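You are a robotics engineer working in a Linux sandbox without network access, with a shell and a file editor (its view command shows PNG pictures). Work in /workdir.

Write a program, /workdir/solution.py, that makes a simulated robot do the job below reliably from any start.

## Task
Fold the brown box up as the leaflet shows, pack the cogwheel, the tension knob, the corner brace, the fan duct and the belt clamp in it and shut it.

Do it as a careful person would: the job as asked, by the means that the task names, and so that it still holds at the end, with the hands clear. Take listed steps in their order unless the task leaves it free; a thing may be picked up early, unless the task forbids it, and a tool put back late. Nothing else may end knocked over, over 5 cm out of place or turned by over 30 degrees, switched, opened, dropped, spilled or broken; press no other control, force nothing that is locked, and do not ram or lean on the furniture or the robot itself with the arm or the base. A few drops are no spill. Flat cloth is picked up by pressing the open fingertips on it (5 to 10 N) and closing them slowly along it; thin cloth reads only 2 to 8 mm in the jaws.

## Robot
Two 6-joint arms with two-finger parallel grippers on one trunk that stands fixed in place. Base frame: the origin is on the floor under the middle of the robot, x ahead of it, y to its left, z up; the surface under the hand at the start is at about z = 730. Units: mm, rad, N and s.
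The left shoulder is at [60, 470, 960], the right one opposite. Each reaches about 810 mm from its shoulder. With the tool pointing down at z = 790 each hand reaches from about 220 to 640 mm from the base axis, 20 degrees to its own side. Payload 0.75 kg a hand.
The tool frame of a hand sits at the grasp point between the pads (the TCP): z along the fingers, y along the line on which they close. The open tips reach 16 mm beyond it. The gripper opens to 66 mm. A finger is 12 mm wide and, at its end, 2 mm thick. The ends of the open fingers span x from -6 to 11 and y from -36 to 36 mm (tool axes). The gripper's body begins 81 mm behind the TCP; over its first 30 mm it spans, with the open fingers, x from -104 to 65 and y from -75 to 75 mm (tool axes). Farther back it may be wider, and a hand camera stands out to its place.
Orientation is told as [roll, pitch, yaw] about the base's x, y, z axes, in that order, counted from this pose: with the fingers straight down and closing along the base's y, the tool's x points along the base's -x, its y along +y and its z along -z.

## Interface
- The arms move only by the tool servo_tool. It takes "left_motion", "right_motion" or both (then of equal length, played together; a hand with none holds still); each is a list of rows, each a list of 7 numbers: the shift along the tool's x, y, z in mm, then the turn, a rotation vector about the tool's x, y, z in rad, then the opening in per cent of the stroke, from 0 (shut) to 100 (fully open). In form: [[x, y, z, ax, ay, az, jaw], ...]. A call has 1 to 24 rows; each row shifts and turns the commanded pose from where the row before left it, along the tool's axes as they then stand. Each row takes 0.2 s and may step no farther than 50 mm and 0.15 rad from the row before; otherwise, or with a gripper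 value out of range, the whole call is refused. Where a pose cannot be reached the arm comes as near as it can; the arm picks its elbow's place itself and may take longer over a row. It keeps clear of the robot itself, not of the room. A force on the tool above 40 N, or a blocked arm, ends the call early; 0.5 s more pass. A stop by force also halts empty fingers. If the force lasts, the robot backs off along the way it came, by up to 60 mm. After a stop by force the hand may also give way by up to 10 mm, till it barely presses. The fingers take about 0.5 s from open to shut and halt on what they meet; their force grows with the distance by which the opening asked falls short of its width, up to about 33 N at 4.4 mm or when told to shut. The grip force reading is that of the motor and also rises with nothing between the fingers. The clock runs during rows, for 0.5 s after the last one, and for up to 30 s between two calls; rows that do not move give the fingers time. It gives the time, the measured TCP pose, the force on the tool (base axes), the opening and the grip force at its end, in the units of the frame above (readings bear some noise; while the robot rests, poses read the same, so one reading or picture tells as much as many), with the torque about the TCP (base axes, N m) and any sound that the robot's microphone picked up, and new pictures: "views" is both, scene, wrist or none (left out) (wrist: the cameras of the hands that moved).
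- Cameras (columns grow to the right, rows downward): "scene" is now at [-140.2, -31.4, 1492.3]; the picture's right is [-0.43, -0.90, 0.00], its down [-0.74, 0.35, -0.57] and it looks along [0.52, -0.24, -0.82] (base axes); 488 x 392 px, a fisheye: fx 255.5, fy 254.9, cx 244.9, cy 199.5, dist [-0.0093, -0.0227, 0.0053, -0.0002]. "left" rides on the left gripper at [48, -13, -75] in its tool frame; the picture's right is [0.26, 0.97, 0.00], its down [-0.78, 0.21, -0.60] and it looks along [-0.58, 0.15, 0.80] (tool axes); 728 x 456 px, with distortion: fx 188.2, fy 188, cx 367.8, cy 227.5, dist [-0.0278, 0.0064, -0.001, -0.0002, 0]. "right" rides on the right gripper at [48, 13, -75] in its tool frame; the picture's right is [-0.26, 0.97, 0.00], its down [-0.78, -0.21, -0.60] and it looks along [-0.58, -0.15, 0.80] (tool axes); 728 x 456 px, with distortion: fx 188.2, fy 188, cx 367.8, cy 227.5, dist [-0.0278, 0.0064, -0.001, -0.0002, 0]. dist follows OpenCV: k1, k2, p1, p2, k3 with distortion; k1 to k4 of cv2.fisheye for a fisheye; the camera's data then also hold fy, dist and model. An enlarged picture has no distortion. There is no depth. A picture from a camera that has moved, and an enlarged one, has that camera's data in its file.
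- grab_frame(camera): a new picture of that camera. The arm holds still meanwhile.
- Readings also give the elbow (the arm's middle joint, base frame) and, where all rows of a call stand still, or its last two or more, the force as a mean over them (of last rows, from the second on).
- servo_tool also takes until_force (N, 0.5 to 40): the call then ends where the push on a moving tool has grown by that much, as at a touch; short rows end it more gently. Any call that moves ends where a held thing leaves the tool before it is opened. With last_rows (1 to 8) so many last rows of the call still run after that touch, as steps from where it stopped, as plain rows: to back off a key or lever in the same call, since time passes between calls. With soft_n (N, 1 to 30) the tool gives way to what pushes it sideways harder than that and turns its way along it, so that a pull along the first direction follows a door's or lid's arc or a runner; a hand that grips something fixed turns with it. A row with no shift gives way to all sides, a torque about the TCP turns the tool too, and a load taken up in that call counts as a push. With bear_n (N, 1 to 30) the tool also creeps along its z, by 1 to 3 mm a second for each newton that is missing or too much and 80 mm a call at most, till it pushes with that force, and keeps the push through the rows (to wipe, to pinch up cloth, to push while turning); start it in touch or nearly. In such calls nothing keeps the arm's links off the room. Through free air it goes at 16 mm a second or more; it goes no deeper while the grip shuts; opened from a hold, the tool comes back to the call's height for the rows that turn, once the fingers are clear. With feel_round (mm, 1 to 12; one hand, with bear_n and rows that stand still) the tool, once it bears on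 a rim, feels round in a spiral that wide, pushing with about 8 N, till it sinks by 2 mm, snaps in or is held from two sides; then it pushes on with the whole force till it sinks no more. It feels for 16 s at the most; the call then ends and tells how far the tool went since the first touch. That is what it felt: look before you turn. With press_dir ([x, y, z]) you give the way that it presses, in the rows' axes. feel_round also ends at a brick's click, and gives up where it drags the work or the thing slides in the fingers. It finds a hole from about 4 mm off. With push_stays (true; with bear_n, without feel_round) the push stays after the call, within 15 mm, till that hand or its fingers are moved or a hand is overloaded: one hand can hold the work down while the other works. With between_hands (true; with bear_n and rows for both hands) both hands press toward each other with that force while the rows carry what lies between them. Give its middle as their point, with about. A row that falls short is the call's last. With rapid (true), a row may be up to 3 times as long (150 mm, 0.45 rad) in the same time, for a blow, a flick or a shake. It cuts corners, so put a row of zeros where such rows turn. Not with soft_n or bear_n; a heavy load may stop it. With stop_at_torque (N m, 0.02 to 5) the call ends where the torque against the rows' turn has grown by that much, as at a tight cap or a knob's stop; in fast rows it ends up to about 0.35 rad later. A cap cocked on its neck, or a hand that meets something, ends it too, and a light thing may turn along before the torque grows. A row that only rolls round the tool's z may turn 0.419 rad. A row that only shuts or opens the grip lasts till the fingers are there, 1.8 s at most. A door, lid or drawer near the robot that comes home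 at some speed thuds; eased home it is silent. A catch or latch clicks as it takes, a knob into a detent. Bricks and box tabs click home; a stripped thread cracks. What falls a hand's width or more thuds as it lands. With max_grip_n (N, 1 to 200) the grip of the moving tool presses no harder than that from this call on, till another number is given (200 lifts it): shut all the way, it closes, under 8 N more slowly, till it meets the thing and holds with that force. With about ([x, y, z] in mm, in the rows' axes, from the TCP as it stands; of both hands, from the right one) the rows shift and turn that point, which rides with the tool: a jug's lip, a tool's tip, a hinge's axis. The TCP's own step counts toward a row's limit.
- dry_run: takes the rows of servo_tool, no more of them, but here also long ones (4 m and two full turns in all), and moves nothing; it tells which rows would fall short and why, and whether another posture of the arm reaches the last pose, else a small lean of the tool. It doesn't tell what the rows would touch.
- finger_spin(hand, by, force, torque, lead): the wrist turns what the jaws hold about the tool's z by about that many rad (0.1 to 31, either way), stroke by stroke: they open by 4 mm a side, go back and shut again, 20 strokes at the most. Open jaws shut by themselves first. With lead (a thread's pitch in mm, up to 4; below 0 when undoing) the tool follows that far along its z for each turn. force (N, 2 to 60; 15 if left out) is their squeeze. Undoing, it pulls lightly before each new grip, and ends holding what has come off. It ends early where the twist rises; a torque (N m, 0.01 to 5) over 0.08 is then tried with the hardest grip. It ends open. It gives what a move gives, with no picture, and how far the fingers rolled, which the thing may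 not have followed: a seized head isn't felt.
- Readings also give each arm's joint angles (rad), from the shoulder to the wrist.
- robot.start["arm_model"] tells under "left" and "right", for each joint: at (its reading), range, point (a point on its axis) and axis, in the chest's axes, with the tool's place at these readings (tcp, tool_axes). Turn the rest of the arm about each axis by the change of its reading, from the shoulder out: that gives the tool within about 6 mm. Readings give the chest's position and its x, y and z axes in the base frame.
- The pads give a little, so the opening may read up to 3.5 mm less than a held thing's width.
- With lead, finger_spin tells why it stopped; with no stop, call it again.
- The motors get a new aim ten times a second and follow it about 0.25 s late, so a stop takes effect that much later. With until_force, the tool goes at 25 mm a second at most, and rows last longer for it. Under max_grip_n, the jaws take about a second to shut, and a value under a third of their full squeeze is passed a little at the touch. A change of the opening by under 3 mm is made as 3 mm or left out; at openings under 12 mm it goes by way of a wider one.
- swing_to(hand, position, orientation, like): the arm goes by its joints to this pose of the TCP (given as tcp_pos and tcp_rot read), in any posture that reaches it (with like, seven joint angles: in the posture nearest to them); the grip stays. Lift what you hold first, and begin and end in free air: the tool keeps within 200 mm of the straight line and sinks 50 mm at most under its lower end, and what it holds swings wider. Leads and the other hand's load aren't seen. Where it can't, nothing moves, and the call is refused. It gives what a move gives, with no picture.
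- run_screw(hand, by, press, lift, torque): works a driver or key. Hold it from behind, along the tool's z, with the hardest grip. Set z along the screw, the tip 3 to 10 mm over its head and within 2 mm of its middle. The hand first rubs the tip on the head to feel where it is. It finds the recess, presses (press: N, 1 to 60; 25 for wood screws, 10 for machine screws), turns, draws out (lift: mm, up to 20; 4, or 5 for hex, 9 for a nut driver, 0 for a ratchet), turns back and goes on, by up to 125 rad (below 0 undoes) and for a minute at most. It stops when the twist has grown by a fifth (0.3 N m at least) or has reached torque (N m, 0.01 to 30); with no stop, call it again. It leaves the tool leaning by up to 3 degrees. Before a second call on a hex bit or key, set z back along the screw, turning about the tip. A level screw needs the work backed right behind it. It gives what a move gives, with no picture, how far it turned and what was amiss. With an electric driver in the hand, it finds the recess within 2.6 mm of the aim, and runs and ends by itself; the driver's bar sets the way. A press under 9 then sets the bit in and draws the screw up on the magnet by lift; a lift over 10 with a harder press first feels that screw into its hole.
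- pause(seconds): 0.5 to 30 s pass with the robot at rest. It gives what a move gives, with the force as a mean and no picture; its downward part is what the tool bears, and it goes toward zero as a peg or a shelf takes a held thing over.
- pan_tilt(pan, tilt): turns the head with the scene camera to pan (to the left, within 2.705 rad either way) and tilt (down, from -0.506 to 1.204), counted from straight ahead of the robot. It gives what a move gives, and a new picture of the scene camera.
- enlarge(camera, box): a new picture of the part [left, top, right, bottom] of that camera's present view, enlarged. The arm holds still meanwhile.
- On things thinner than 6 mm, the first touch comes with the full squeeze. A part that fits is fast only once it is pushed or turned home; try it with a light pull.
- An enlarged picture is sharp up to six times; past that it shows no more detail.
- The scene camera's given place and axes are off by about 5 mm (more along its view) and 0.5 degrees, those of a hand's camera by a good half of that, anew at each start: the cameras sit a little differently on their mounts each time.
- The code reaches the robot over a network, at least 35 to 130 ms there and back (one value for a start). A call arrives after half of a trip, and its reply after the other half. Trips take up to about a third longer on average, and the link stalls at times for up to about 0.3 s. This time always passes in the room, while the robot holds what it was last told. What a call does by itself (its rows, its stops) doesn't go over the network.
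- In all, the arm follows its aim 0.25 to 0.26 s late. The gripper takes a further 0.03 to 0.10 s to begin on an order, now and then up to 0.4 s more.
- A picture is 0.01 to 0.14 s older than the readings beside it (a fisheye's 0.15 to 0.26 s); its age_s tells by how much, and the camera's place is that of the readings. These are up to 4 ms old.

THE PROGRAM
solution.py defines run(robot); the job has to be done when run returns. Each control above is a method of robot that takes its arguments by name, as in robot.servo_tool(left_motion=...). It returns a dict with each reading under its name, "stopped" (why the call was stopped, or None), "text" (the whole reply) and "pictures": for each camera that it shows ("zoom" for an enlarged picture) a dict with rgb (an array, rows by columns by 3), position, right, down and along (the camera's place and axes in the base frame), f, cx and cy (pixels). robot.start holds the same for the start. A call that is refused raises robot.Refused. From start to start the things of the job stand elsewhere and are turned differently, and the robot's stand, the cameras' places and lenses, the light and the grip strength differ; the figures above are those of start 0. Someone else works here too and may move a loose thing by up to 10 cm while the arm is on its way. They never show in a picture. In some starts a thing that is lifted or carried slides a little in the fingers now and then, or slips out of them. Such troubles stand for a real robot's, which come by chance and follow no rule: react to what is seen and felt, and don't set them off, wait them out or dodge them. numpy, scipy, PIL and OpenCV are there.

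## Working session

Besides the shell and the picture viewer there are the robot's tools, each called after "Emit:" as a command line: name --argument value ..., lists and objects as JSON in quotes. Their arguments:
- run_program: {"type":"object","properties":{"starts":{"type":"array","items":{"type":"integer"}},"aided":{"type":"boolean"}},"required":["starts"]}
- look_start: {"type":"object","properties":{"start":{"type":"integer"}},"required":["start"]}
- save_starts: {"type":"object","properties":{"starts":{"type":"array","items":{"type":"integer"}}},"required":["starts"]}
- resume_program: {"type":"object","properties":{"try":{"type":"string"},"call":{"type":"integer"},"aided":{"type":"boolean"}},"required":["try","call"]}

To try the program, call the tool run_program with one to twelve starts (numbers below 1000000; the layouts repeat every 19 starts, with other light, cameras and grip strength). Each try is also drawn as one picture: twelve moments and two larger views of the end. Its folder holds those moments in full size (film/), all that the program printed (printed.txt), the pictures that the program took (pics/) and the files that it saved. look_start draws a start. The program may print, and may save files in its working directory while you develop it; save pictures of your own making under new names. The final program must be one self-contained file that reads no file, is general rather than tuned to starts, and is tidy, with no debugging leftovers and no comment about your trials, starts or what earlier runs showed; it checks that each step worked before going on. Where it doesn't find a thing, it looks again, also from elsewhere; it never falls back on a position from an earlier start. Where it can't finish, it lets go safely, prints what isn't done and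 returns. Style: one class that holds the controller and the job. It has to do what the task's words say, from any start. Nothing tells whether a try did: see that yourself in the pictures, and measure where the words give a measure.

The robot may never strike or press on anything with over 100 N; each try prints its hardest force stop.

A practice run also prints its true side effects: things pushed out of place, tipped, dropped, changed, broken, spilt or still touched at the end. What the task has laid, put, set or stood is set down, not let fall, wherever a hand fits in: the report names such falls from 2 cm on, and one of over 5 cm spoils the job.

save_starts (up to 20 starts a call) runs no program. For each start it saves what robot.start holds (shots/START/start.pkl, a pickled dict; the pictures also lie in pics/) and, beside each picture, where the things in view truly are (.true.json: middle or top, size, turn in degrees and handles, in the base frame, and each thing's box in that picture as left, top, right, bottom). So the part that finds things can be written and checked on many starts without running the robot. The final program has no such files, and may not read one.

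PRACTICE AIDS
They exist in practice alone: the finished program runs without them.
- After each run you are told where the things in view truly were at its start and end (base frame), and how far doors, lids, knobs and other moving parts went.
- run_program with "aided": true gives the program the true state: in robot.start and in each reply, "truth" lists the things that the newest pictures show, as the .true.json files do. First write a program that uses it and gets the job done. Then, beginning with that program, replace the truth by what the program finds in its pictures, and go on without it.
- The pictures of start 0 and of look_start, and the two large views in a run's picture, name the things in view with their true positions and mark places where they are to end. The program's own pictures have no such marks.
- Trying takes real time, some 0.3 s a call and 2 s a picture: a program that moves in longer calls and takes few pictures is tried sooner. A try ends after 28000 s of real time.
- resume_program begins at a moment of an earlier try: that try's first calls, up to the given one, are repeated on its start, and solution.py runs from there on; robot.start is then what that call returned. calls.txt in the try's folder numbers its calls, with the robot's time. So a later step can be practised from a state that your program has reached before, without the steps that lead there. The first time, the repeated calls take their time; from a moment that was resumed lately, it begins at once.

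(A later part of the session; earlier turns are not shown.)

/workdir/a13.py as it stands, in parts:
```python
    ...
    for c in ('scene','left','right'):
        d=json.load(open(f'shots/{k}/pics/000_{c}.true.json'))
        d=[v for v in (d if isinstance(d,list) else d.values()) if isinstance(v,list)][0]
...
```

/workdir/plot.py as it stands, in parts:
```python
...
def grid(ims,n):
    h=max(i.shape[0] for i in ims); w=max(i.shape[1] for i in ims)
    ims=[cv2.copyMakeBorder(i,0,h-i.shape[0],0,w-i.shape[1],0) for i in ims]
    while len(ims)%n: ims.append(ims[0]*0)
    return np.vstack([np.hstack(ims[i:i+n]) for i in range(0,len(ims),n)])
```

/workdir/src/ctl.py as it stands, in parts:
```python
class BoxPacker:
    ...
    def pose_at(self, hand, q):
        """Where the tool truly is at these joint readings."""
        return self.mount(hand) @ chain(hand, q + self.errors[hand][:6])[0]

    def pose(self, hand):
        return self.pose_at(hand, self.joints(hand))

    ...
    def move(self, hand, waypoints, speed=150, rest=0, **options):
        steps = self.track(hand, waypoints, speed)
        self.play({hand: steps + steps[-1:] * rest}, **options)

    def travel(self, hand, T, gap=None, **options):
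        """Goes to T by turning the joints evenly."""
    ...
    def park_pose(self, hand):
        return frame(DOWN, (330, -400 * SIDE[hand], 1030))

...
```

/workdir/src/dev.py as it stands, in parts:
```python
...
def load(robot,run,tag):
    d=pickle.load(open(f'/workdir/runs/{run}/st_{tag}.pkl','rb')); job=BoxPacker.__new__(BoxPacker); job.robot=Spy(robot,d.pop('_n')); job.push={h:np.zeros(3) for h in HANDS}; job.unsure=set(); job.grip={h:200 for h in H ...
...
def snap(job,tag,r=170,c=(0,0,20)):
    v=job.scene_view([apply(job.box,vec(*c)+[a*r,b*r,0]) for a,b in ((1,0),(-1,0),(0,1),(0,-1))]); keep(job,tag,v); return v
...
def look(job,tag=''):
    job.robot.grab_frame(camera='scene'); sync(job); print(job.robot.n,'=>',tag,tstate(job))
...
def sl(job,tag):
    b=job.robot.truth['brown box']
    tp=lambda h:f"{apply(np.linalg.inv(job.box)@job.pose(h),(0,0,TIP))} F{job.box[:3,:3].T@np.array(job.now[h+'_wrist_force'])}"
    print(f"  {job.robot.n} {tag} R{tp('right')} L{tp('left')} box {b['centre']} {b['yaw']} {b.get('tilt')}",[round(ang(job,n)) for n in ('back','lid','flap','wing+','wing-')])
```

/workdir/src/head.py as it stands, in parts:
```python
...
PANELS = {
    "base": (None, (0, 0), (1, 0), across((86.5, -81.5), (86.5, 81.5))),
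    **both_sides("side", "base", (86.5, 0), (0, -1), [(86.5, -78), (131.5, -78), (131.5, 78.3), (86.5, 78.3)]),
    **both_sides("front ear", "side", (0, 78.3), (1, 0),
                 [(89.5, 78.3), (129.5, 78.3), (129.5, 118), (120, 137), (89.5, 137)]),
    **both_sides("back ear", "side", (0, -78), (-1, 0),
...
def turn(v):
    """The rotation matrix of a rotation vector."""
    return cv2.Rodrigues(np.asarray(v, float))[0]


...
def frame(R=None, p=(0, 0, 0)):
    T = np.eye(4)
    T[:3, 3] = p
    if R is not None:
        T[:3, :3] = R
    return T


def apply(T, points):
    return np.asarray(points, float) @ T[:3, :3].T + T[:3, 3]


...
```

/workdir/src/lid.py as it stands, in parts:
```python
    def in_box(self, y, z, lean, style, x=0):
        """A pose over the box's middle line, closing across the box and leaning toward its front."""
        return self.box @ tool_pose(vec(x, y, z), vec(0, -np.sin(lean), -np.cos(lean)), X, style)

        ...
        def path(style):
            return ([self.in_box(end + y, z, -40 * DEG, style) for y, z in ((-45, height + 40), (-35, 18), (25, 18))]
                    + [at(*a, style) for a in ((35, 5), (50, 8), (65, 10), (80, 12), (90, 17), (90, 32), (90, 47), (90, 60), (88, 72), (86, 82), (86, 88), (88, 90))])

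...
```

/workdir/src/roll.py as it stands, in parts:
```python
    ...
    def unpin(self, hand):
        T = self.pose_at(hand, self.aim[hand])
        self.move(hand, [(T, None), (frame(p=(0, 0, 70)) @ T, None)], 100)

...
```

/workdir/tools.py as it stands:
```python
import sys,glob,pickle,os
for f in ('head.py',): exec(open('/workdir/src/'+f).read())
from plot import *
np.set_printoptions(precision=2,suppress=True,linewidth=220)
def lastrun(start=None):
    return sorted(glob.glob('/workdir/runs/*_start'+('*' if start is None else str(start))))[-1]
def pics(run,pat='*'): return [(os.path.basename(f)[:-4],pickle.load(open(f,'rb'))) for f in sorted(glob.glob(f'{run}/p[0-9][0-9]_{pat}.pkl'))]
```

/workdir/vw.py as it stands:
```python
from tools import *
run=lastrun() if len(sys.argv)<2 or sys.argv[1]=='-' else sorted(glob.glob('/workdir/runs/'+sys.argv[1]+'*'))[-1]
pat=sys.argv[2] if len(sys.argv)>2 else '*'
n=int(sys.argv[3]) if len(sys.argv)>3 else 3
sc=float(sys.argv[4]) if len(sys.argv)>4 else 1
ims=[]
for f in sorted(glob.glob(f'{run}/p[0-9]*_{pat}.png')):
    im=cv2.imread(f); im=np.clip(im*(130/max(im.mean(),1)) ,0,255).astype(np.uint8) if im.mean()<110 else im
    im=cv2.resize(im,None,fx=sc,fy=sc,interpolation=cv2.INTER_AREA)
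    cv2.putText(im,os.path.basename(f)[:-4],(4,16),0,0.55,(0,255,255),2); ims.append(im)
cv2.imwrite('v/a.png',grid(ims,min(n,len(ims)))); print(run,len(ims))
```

View /workdir/v/a.png

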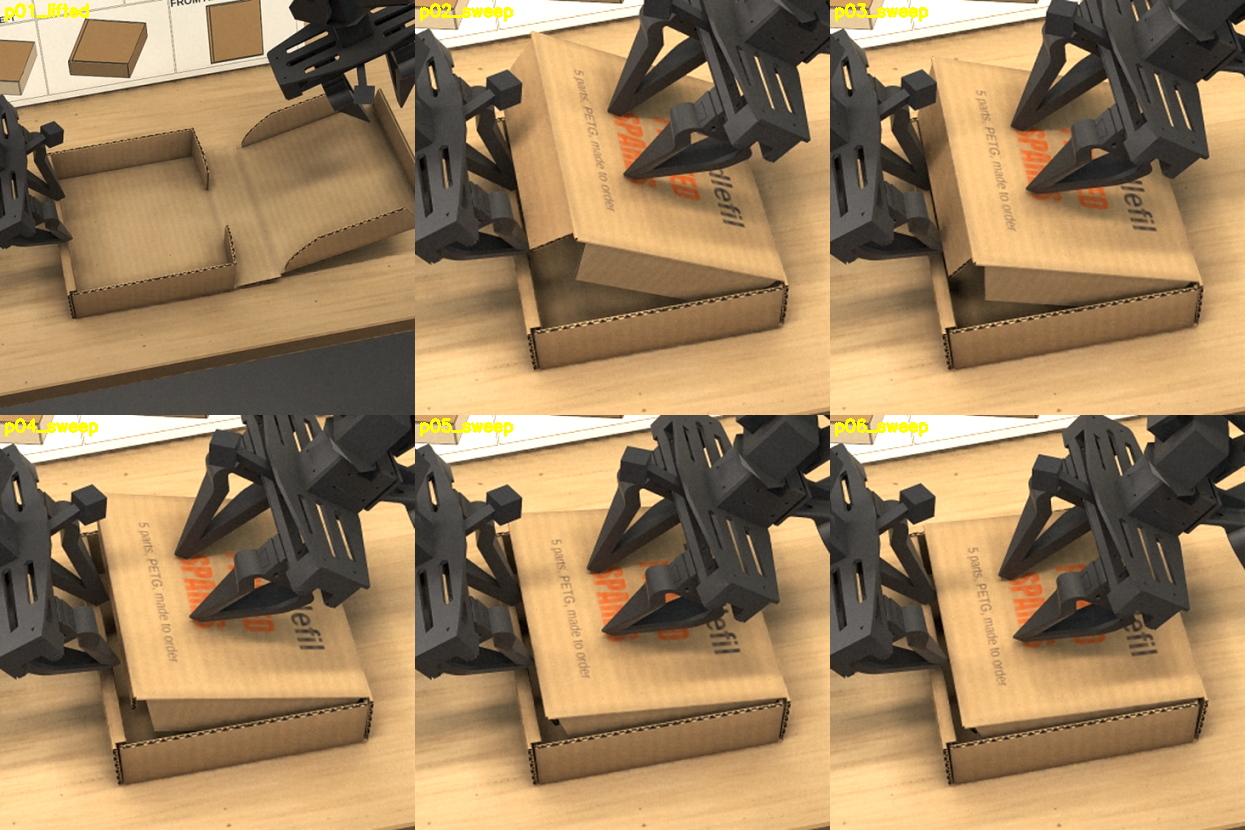

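```bash
cd /workdir
cat > src/x19.py <<'E'
def run(robot):
    job=load(robot,'053_start18','swept'); h='right'
    job.unpin('left'); job.travel('left',job.park_pose('left')); look(job); sl(job,'left gone')
    T=job.pose_at(h,job.aim[h])
    job.move(h,[(frame(p=(0,0,40))@T,50)],20,**V); sl(job,'up'); snap(job,'up',r=130,c=(0,0,50))
    job.robot.pause(seconds=10); look(job); sl(job,'later')
    for y in (50,):
        for f in (3,8,15,25):
            P=job.in_box(y,47,0,(1,0))
            job.move(h,[(frame(p=(0,0,50))@job.pose(h),50),(frame(p=(0,0,60))@P,50)]); job.move(h,[(P,50),(P,50,-f*Z)],25,rest=10,**V); sl(job,f'press {f}')
            job.move(h,[(P,50),(frame(p=(0,0,60))@P,50)],25,**V); sl(job,'up')
    job.travel(h,job.park_pose(h)); job.robot.pause(seconds=20); look(job); sl(job,'end'); snap(job,'end',r=130,c=(0,0,50))
    print({k:v.get('now') for k,v in job.robot.truth.items()})
E
./mk.sh 900 head.py ctl.py see.py fold.py roll.py lid.py dev.py x19.py
```

```text
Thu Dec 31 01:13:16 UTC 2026
```

Emit:
resume_program --try "053_start18" --call 333 --aided true

```text
start 18: the program crashed; ended at 772 s after 3 calls; force stops 0; side effects: spares box lid is still touched; picture: runs/054_start18/film.png
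truly, at the start (base frame, mm): brown box middle [404.0, -144.0, 731.0], turned 170.0 degrees; cogwheel middle [613.0, 172.0, 738.0], turned -156.0 degrees; brown box inside top [404.0, -146.0, 733.0], turned 170.0 degrees; tension knob middle [462.0, 131.0, 738.0], turned 95.0 degrees; corner brace middle [564.0, 105.0, 739.0], turned -170.0 degrees; fan duct middle [473.0, 245.0, 738.0], turned 7.0 degrees; belt clamp middle [398.0, 122.0, 738.0], turned 79.0 degrees; brown box right side middle [297.0, -125.0, 731.0], turned to -0.0 degrees (shut 90.0, open 0.0); top bearing middle [375.0, 360.0, 735.0], turned -90.0 degrees; bed spacer middle [440.0, 375.0, 738.0], turned -90.0 degrees; hand knob middle [315.0, 360.0, 739.0], turned -90.0 degrees; brown box right front ear middle [316.0, -20.0, 731.0], turned to -0.0 degrees (shut 90.0, open 0.0); brown box front wall middle [423.0, -42.0, 731.0], turned to -0.0 degrees (shut 90.0, open 0.0); brown box right back ear middle [278.0, -227.0, 731.0], turned to 0.0 degrees (shut 90.0, open 0.0); brown box wall top middle [427.0, -16.0, 731.0], turned to -0.0 degrees (shut 90.0, open 0.0); brown box back wall middle [386.0, -247.0, 731.0], turned to -0.0 degrees (shut 90.0, open 0.0)
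truly, at the end (base frame, mm): brown box middle [392.0, -118.0, 731.0], turned -180.0 degrees; cogwheel middle [613.0, 172.0, 738.0], turned -156.0 degrees; brown box inside top [392.0, -120.0, 733.0], turned -180.0 degrees; tension knob middle [462.0, 131.0, 738.0], turned 95.0 degrees; corner brace middle [564.0, 105.0, 739.0], turned -170.0 degrees; fan duct middle [473.0, 245.0, 738.0], turned 7.0 degrees; belt clamp middle [398.0, 122.0, 738.0], turned 79.0 degrees; brown box lid middle [392.0, -126.0, 781.0], turned to 89.6 degrees (shut 90.0, open 0.0); brown box lid flap middle [392.0, -48.0, 768.0], turned to 89.0 degrees (shut 90.0, open 0.0); brown box wall top middle [392.0, -40.0, 776.0], turned to 91.0 degrees (shut 90.0, open 0.0); brown box inner wall middle [392.0, -44.0, 754.0], turned to 88.1 degrees (shut 90.0, open 0.0); brown box front wall middle [392.0, -37.0, 754.0], turned to 89.3 degrees (shut 90.0, open 0.0); brown box right lid wing middle [311.0, -122.0, 764.0], turned to 92.9 degrees (shut 90.0, open 0.0); brown box left lid wing middle [474.0, -122.0, 764.0], turned to 88.2 degrees (shut 90.0, open 0.0); brown box right front ear middle [334.0, -40.0, 754.0], turned to 89.6 degrees (shut 90.0, open 0.0); brown box left side middle [479.0, -118.0, 754.0], turned to 89.4 degrees (shut 90.0, open 0.0)
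truly, parts that move: brown box right side turns from 90 (shut) to 0 (open) degrees: -0 at the start, -0 to 89.4 on the way, 89.4 at the end; brown box right front ear turns from 90 (shut) to 0 (open) degrees: -0 at the start, -0 to 89.6 on the way, 89.6 at the end; brown box front wall turns from 90 (shut) to 0 (open) degrees: -0 at the start, -0 to 90.6 on the way, 89.3 at the end; brown box right back ear turns from 90 (shut) to 0 (open) degrees: 0 at the start, 0 to 0 on the way, 0 at the end; brown box wall top turns from 90 (shut) to 0 (open) degrees: -0 at the start, -0 to 91.2 on the way, 91 at the end; brown box back wall turns from 90 (shut) to 0 (open) degrees: -0 at the start, -1.2 to 90.6 on the way, 86.8 at the end; brown box lid flap turns from 90 (shut) to 0 (open) degrees: 79.8 at the start, 79.7 to 109 on the way, 89 at the end; brown box lid turns from 90 (shut) to 0 (open) degrees: -0 at the start, -0.3 to 89.6 on the way, 89.6 at the end
336 =>  box [392.0, -118.0, 731.0] 0.0 tilt 0 | lid=90 flap=89 top=91 inner=88 front=89 wing-=93 wing+=88 front ear-=90 side+=89
Traceback (most recent call last):
  File "solution.py", line 889, in run
    job.unpin('left'); job.travel('left',job.park_pose('left')); look(job); sl(job,'left gone')
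                                                                            ~~^^^^^^^^^^^^^^^^^
  File "solution.py", line 885, in sl
    print(f"  {job.robot.n} {tag} R{tp('right')} L{tp('left')} box {b['centre']} {b['yaw']} {b.get('tilt')}",[round(ang(job,n)) for n in ('back','lid','flap','wing+','wing-')])
                                                                                                                    ~~~^^^^^^^
  File "solution.py", line 860, in ang
    return [v['now'] for k,v in job.robot.truth.items() if TN.get(k[10:])==n][0]
           ~~~~~~~~~~~~~~~~~~~~~~~~~~~~~~~~~~~~~~~~~~~~~~~~~~~~~~~~~~~~~~~~~~^^^
IndexError: list index out of range
```

```bash
cd /workdir && ./pr | head -8 | cut -c1-200; python3 vw.py - '*' 2 1
```

```text
336 =>  box [392.0, -118.0, 731.0] 0.0 tilt 0 | lid=90 flap=89 top=91 inner=88 front=89 wing-=93 wing+=88 front ear-=90 side+=89
Traceback (most recent call last):
  File "solution.py", line 889, in run
    job.unpin('left'); job.travel('left',job.park_pose('left')); look(job); sl(job,'left gone')Traceback (most recent call last):
  File "/workdir/vw.py", line 11, in <module>
    cv2.imwrite('v/a.png',grid(ims,min(n,len(ims)))); print(run,len(ims))
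                          ~~~~^^^^^^^^^^^^^^^^^^^^^
  File "/workdir/plot.py", line 19, in grid
    h=max(i.shape[0] for i in ims); w=max(i.shape[1] for i in ims)
ValueError: max() iterable argument is empty
```

View /workdir/v/a.png

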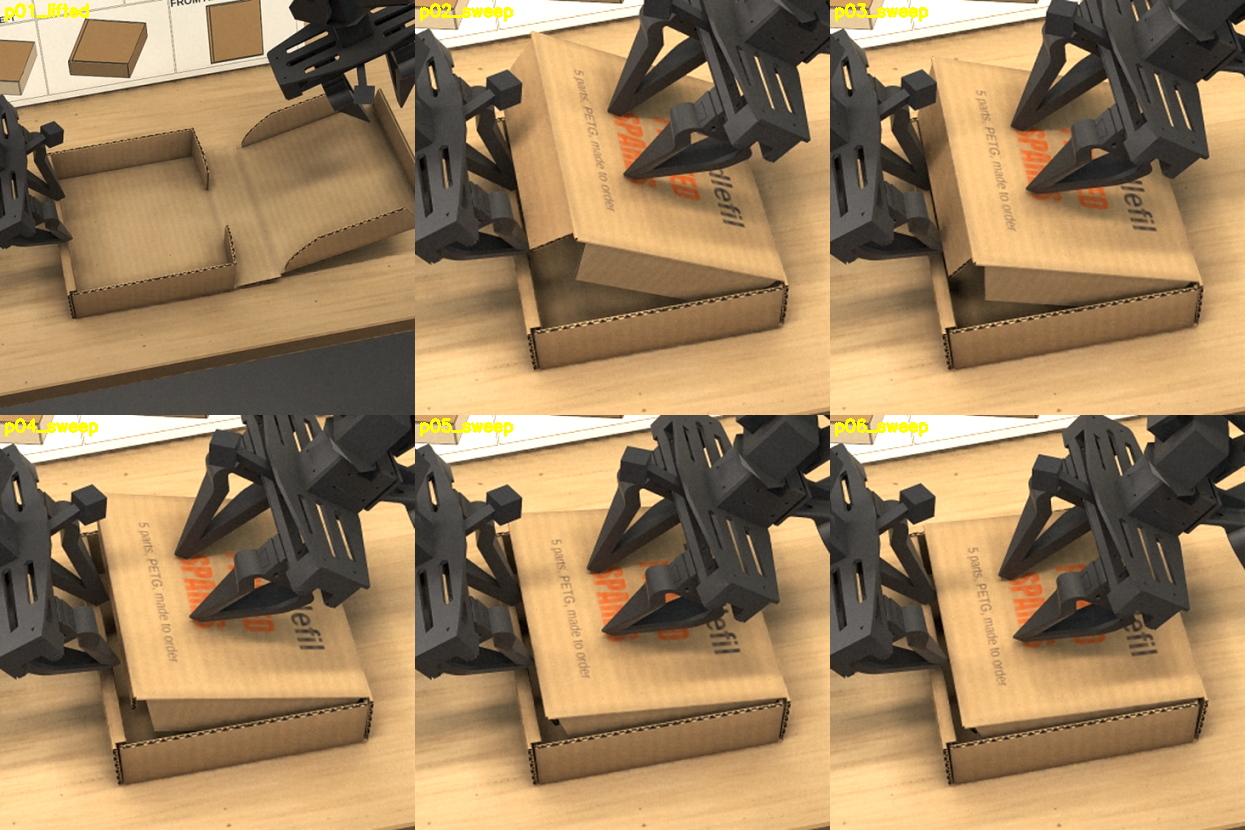

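```bash
cd /workdir && sed -i "s/if TN.get(k\[10:\])==n\]\[0\]/if TN.get(k[10:])==n]+[-99])[0]/; s/    return \[v\['now'\] for k,v in job.robot.truth.items() if TN/    return ([v['now'] for k,v in job.robot.truth.items() if TN/" src/dev.py && grep -n -A1 "def ang" src/dev.py && sed -i "s/^def run(robot):/V=dict(views='both')\ndef run(robot):/" src/x19.py && ./mk.sh 900 head.py ctl.py see.py fold.py roll.py lid.py dev.py x19.py
```

```text
41:def ang(job,n):
42-    return ([v['now'] for k,v in job.robot.truth.items() if TN.get(k[10:])==n]+[-99])[0]
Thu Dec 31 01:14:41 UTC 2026
```

Emit:
resume_program --try "053_start18" --call 333 --aided true

```text
start 18: the program ran to its end; ended at 853 s after 24 calls; force stops 0; side effects: none; picture: runs/055_start18/film.png
truly, at the start (base frame, mm): brown box middle [404.0, -144.0, 731.0], turned 170.0 degrees; cogwheel middle [613.0, 172.0, 738.0], turned -156.0 degrees; brown box inside top [404.0, -146.0, 733.0], turned 170.0 degrees; tension knob middle [462.0, 131.0, 738.0], turned 95.0 degrees; corner brace middle [564.0, 105.0, 739.0], turned -170.0 degrees; fan duct middle [473.0, 245.0, 738.0], turned 7.0 degrees; belt clamp middle [398.0, 122.0, 738.0], turned 79.0 degrees; brown box right side middle [297.0, -125.0, 731.0], turned to -0.0 degrees (shut 90.0, open 0.0); top bearing middle [375.0, 360.0, 735.0], turned -90.0 degrees; bed spacer middle [440.0, 375.0, 738.0], turned -90.0 degrees; hand knob middle [315.0, 360.0, 739.0], turned -90.0 degrees; brown box right front ear middle [316.0, -20.0, 731.0], turned to -0.0 degrees (shut 90.0, open 0.0); brown box front wall middle [423.0, -42.0, 731.0], turned to -0.0 degrees (shut 90.0, open 0.0); brown box right back ear middle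 [278.0, -227.0, 731.0], turned to 0.0 degrees (shut 90.0, open 0.0); brown box wall top middle [427.0, -16.0, 731.0], turned to -0.0 degrees (shut 90.0, open 0.0); brown box back wall middle [386.0, -247.0, 731.0], turned to -0.0 degrees (shut 90.0, open 0.0)
truly, at the end (base frame, mm): brown box middle [392.0, -119.0, 731.0], turned -180.0 degrees; cogwheel middle [613.0, 172.0, 738.0], turned -156.0 degrees; brown box inside top [392.0, -120.0, 733.0], turned -180.0 degrees; tension knob middle [462.0, 131.0, 738.0], turned 95.0 degrees; corner brace middle [564.0, 105.0, 739.0], turned -170.0 degrees; fan duct middle [473.0, 245.0, 738.0], turned 7.0 degrees; belt clamp middle [398.0, 122.0, 738.0], turned 79.0 degrees; hand knob middle [315.0, 360.0, 739.0], turned -90.0 degrees; bed plate middle [365.0, 445.0, 734.0], turned -94.0 degrees; stepper driver middle [325.0, -585.0, 742.0], turned -82.0 degrees; brown box right back ear middle [330.0, -197.0, 754.0], turned to 89.5 degrees (shut 90.0, open 0.0); brown box back wall middle [392.0, -201.0, 754.0], turned to 87.4 degrees (shut 90.0, open 0.0); stepper driver middle [385.0, -585.0, 742.0], turned -81.0 degrees; top bridge middle [320.0, 610.0, 738.0], turned -88.0 degrees; bed arm middle [532.0, 424.0, 744.0], turned -88.0 degrees; stepper driver middle [325.0, -640.0, 742.0], turned -86.0 degrees
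truly, parts that move: brown box right side turns from 90 (shut) to 0 (open) degrees: -0 at the start, -0 to 89.6 on the way, 89.6 at the end; brown box right front ear turns from 90 (shut) to 0 (open) degrees: -0 at the start, -0 to 89.6 on the way, 89.6 at the end; brown box front wall turns from 90 (shut) to 0 (open) degrees: -0 at the start, -0 to 89.4 on the way, 89.4 at the end; brown box right back ear turns from 90 (shut) to 0 (open) degrees: 0 at the start, 0 to 89.5 on the way, 89.5 at the end; brown box wall top turns from 90 (shut) to 0 (open) degrees: -0 at the start, -0 to 91.2 on the way, 91 at the end; brown box back wall turns from 90 (shut) to 0 (open) degrees: -0 at the start, -0 to 87.4 on the way, 87.4 at the end; brown box lid turns from 90 (shut) to 0 (open) degrees: 89 at the start, 89 to 95.2 on the way, 95.1 at the end; brown box lid flap turns from 90 (shut) to 0 (open) degrees: 102.9 at the start, 84.5 to 102.9 on the way, 84.6 at the end
 3.4] L[-61.6 518.1 281.4] F[ 9.6 -4.1  2.3] box [392.0, -118.0, 731.0] -180.0 0 [87, 90, 89, 88, 93]
  337 up R[ 0.2 24.4 96.8] F[-1.3 -0.8 -7.8] L[-62.5 518.9 280.8] F[ 9.4 -3.2  1.7] box [392.0, -118.0, 731.0] -180.0 0 [87, 90, 89, 88, 93]
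340 =>  box [392.0, -118.0, 731.0] 0.0 tilt 0 | lid=90 top=91 flap=89 inner=88 front=89 wing+=88 wing-=93 front ear-=90 side+=89
  340 later R[ 0.2 24.4 96.8] F[-1.3 -0.8 -7.8] L[-62.5 518.9 280.8] F[ 9.4 -3.2  1.7] box [392.0, -118.0, 731.0] -180.0 0 [87, 90, 89, 88, 93]
  342 press 3 R[-2.9 49.6 45.5] F[-0.4  0.1  3.4] L[-63.9 519.6 281.3] F[ 3.6 -1.5 -1.3] box [392.0, -118.0, 731.0] -180.0 0 [87, 94, 86, 88, 93]
  343 up R[ -1.3  51.9 105.9] F[-1.1 -2.  -6.9] L[-63.9 519.6 281.3] F[ 3.  -0.4 -1.7] box [392.0, -118.0, 731.0] -180.0 0 [87, 94, 86, 88, 93]
  345 press 8 R[-2.2 47.6 44.7] F[-0.3 -1.4  4.1] L[-64.  519.6 281.9] F[ 3.5 -1.3 -0.4] box [392.0, -118.0, 731.0] -180.0 0 [87, 94, 85, 88, 93]
  346 up R[ -1.9  49.3 107. ] F[-2.5 -1.4 -6. ] L[-65.  519.9 281.8] F[ 2.6 -1.3  0.2] box [392.0, -118.0, 731.0] -180.0 0 [87, 94, 85, 88, 93]
  348 press 15 R[-3.5 47.7 42.6] F[ 4.5  4.2 12. ] L[-64.9 520.3 281.8] F[ 3.2 -1.3 -0.6] box [392.0, -119.0, 731.0] -180.0 0 [87, 95, 84, 88, 93]
  349 up R[ -1.5  50.4 105.1] F[-2.5 -1.7 -7.3] L[-65.  520.3 282.4] F[ 1.4 -1.5 -0.9] box [392.0, -119.0, 731.0] -180.0 0 [87, 95, 84, 88, 93]
  352 press 25 R[-3.2 47.5 42.6] F[ 7.   9.3 22. ] L[-65.  520.3 282.4] F[ 1.9  0.  -0.9] box [392.0, -119.0, 731.0] -180.0 0 [87, 95, 84, 88, 93]
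  353 up R[ -2.4  48.7 106.1] F[-1.3 -1.9 -6.5] L[-65.  520.3 282.4] F[1.4 0.  0.1] box [392.0, -119.0, 731.0] -180.0 0 [87, 95, 85, 88, 93]
356 =>  box [392.0, -119.0, 731.0] 0.0 tilt 0 | back ear-=90 back=87
  356 end R[ -63.5 -279.3  283. ] F[10.   3.9  2.6] L[-65.  521.3 282.6] F[ 1.5 -0.6 -0.5] box [392.0, -119.0, 731.0] -180.0 0 [87, 95, 85, 88, 93]
{'brown box': None, 'brown box inside': None, 'tension knob': None, 'fan duct': None, 'belt clamp': None, 'brown box wall top': 91.0, 'brown box lid': 95.1, 'brown box lid flap': 84.6, 'brown box front wall': 89.4, 'brown box inner wall': 88.1, 'brown box right front ear': 89.6, 'brown box right lid wing': 92.8, 'brown box left lid wing': 88.2, 'brown box left side': 89.4, 'brown box right side': 89.6, 'brown box back wall': 87.4, 'cogwheel': None, 'corner brace': None, 'hand knob': None, 'bed plate': None, 'brown box right back ear': 89.5, 'stepper driver': None, 'top bridge': None, 'bed arm': None}
```

```bash
cd /workdir && ./pr | head -8 | cut -c1-200; python3 vw.py - '*' 2 1
```

```text
336 =>  box [392.0, -118.0, 731.0] 0.0 tilt 0 | lid=90 flap=89 top=91 inner=88 front=89 wing-=93 wing+=88 front ear-=90 side+=89
  336 left gone R[ 0.6 25.8 58.4] F[-3.8 -4.3  3.4] L[-61.6 518.1 281.4] F[ 9.6 -4.1  2.3] box [392.0, -118.0, 731.0] -180.0 0 [87, 90, 89, 88, 93]
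  337 up R[ 0.2 24.4 96.8] F[-1.3 -0.8 -7.8] L[-62.5 518.9 280.8] F[ 9.4 -3.2  1.7] box [392.0, -118.0, 731.0] -180.0 0 [87, 90, 89, 88, 93]
340 =>  box [392.0, -118.0, 731.0] 0.0 tilt 0 | lid=90 top=91 flap=89 inner=88 front=89 wing+=88 wing-=93 front ear-=90 side+=89
  340 later R[ 0.2 24.4 96.8] F[-1.3 -0.8 -7.8] L[-62.5 518.9 280.8] F[ 9.4 -3.2  1.7] box [392.0, -118.0, 731.0] -180.0 0 [87, 90, 89, 88, 93]
  342 press 3 R[-2.9 49.6 45.5] F[-0.4  0.1  3.4] L[-63.9 519.6 281.3] F[ 3.6 -1.5 -1.3] box [392.0, -118.0, 731.0] -180.0 0 [87, 94, 86, 88, 93]
  343 up R[ -1.3  51.9 105.9] F[-1.1 -2.  -6.9] L[-63.9 519.6 281.3] F[ 3.  -0.4 -1.7] box [392.0, -118.0, 731.0] -180.0 0 [87, 94, 86, 88, 93]
  345 press 8 R[-2.2 47.6 44.7] F[-0.3 -1.4  4.1] L[-64.  519.6 281.9] F[ 3.5 -1.3 -0.4] box [392.0, -118.0, 731.0] -180.0 0 [87, 94, 85, 88, 93]
/workdir/runs/055_start18 2
```

View /workdir/v/a.png

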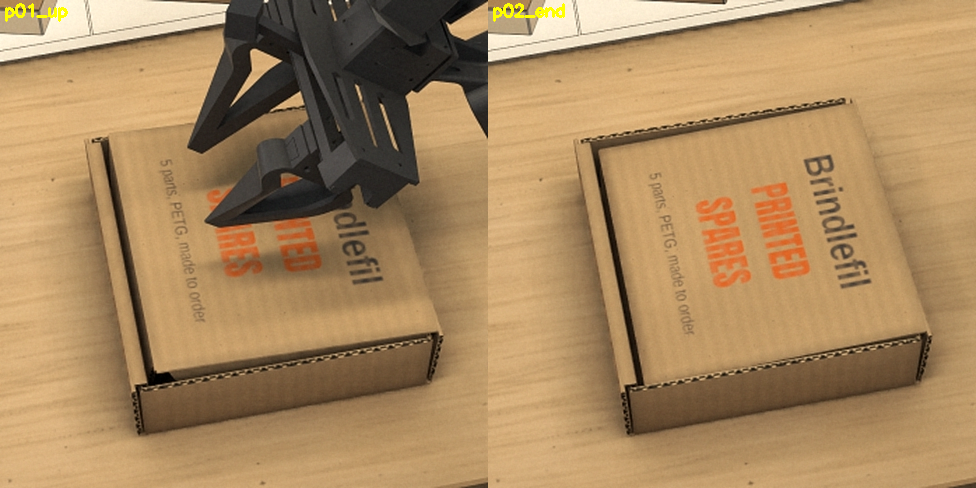

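```bash
cd /workdir
grep -h "::" runs/053_start18/printed.txt runs/055_start18/printed.txt | head; cat > /tmp/l.py <<'E'
import sys; sys.path.insert(0,'/workdir')
from tools import *
for f in sorted(glob.glob('/workdir/runs/*/p[0-9][0-9]_*.pkl')):
    try: d=pickle.load(open(f,'rb'))
    except Exception as e: continue
    if not isinstance(d,dict) or 'view' not in d: continue
    t=d['truth']
    print(f[14:],d['view'][0]['rgb'].shape[:2],' '.join(f"{k[10:]}={v['now']:.0f}" for k,v in t.items() if 'now' in v and abs(v['now'])>1)[:110])
E
python3 /tmp/l.py | awk 'NR%2==0' | tail -42
```

```text
007_start18/p02_gz0.pkl (453, 728) 
007_start18/p04_gz1.pkl (453, 728) 
007_start18/p06_g2.pkl (456, 728) 
007_start18/p08_own2.pkl (456, 728) 
007_start18/p10_gz3.pkl (453, 728) 
007_start18/p12_gz4.pkl (453, 728) 
008_start18/p02_up.pkl (488, 488) 
010_start18/p01_up.pkl (488, 488) 
011_start18/p02_up.pkl (488, 488) right side=1
012_start18/p01_up.pkl (488, 488) 
014_start18/p01_up.pkl (488, 488) 
015_start18/p01_up.pkl (488, 488) right back ear=47
019_start18/p01_two.pkl (488, 488) right side=21
022_start18/p01_lev2.pkl (488, 488) left side=24
027_start18/p02_side-.pkl (488, 488) right side=62 left side=61
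028_start18/p02_side+.pkl (488, 488) left side=74
028_start18/p04_side-.pkl (488, 488) left side=74
030_start18/p02_sides.pkl (488, 488) right side=86 right back ear=-4 right front ear=-3 left side=87 left back ear=-12
031_start18/p02_lev.pkl (488, 488) wall top=4 right front ear=87 left front ear=84 inner wall=10 right side=86 left side=86 right back ear=84 lef
034_start18/p01_lifted.pkl (488, 488) left back ear=86 right back ear=84 left side=86 right side=86 inner wall=-1 wall top=2 right front ear=87 left
037_start18/p01_pinch.pkl (488, 488) wall top=96 inner wall=62 front wall=89 right front ear=90 left front ear=90 left back ear=86 right back ear=8
038_start18/p01_pinch.pkl (488, 488) front wall=90 inner wall=108 wall top=72 right front ear=90 left front ear=90 left back ear=86 right back ear=
045_start18/p01_wing+.pkl (488, 488) left lid wing=89 left back ear=86 right back ear=84 left side=89
047_start18/p01_w.pkl (456, 728) right back ear=84 left lid wing=89 left back ear=86 right side=89 left side=89
047_start18/p03_w.pkl (456, 728) right back ear=84 left lid wing=89 right side=89 left side=89
051_start18/p02_flap.pkl (488, 488) lid flap=80 left lid wing=89 right lid wing=94 left back ear=86 right back ear=84
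052_start18/p02_sweep.pkl (488, 488) wall top=89 front wall=89 inner wall=90 lid=56 lid flap=80 right front ear=90 left lid wing=89 right lid wing=
052_start18/p04_sweep.pkl (488, 488) wall top=89 front wall=89 inner wall=90 lid flap=93 lid=61 right front ear=90 left lid wing=89 right lid wing=
053_start18/p02_sweep.pkl (488, 488) wall top=91 lid=57 front wall=89 inner wall=88 lid flap=80 right front ear=90 right lid wing=94 left lid wing=
053_start18/p04_sweep.pkl (488, 488) wall top=91 lid flap=106 lid=74 front wall=89 inner wall=88 right front ear=90 right lid wing=94 left lid wing
053_start18/p06_sweep.pkl (488, 488) wall top=91 lid=89 lid flap=103 front wall=89 inner wall=88 right front ear=90 right lid wing=93 left lid wing
055_start18/p02_end.pkl (488, 488) right back ear=90 back wall=87
```

```bash
cd /workdir && python3 -c "
from tools import *
fs=['019_start18/p01_two','022_start18/p01_lev2','031_start18/p02_lev','030_start18/p02_sides','034_start18/p01_lifted','051_start18/p02_flap']
cv2.imwrite('v/a.png',grid([cv2.imread('runs/'+f+'.png') for f in fs],3))"
```

```text
(no output)
```

View /workdir/v/a.png

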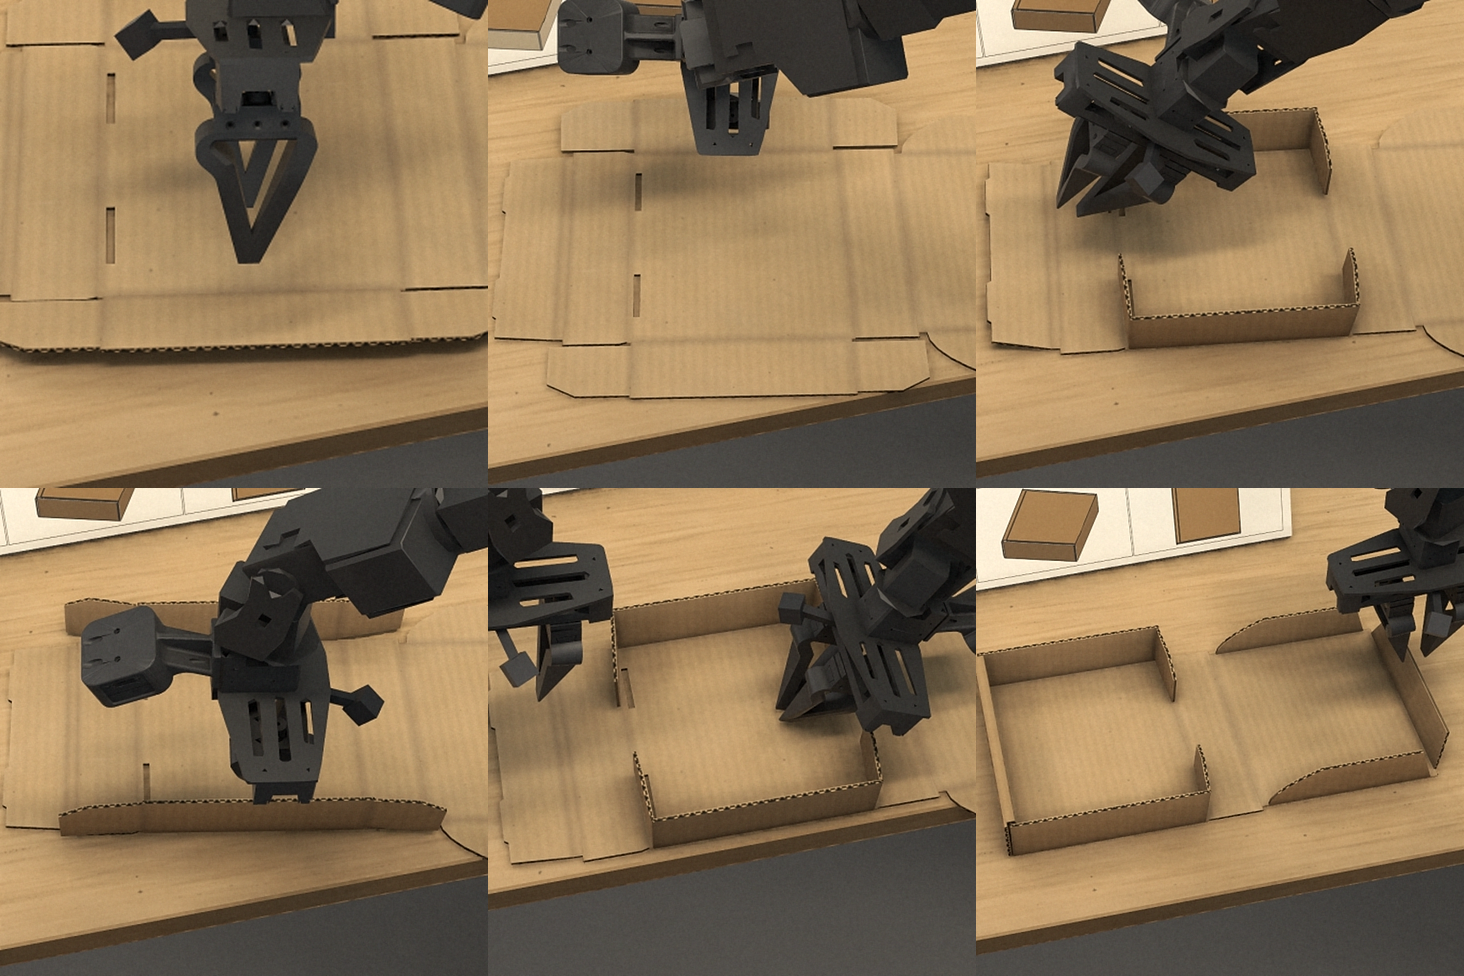

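```bash
cd /workdir && cat > lay.py <<'E'
from tools import *
import json
def layout(k):
    out={}
    for c in ('scene','left','right'):
        d=json.load(open(f'shots/{k}/pics/000_{c}.true.json'))
        for t in (d if isinstance(d,list) else d.get('things',d)): out[(t['name'],tuple(t.get('centre',[0]))[:2])]=t
    return list(out.values())
if __name__=='__main__':
  ims=[]; s=0.3
  col={'cogwheel':(255,80,0),'tension knob':(0,0,255),'corner brace':(0,160,0),'fan duct':(0,130,255),'belt clamp':(0,220,220)}
  for k in range(19):
    im=np.full((215,372,3),255,np.uint8); px=lambda p:(int((560-p[1])*s),int((800-p[0])*s))
    def blank(B,c):
        for n,(_,_,_,o) in PANELS.items(): cv2.polylines(im,[np.array([px(p) for p in apply(B,[(x,y,0) for x,y in o])])],True,c,1)
    blank(frame(None,(390,-165,0)),(255,210,210)); blank(frame(None,(335,-130,0)),(210,235,210))
    for t in layout(k):
        if t['name']=='brown box': blank(frame(turn(Z*np.radians(t['yaw']-180)),(*t['centre'][:2],0)),(40,80,130))
        elif t['name'].startswith('brown') or 'size' not in t: continue
        else:
            a,b=t['size'][0]/2,t['size'][1]/2; P=apply(frame(turn(Z*np.radians(t['yaw'])),(*t['centre'][:2],0)),[(a,b,0),(-a,b,0),(-a,-b,0),(a,-b,0)])
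            (cv2.fillPoly(im,[np.array([px(p) for p in P])],col[t['name']]) if t['name'] in col else cv2.polylines(im,[np.array([px(p) for p in P])],True,(120,120,120),1))
    for sh_ in (470,-470): cv2.circle(im,px((60,sh_)),int(600*s),(200,200,200),1)
    cv2.putText(im,str(k),(3,14),0,0.5,(0,0,0),1); cv2.rectangle(im,(0,0),(371,214),(0,0,0)); ims.append(im)
  cv2.imwrite('v/a.png',grid(ims,4))
E
python3 lay.py
```

```text
(no output)
```

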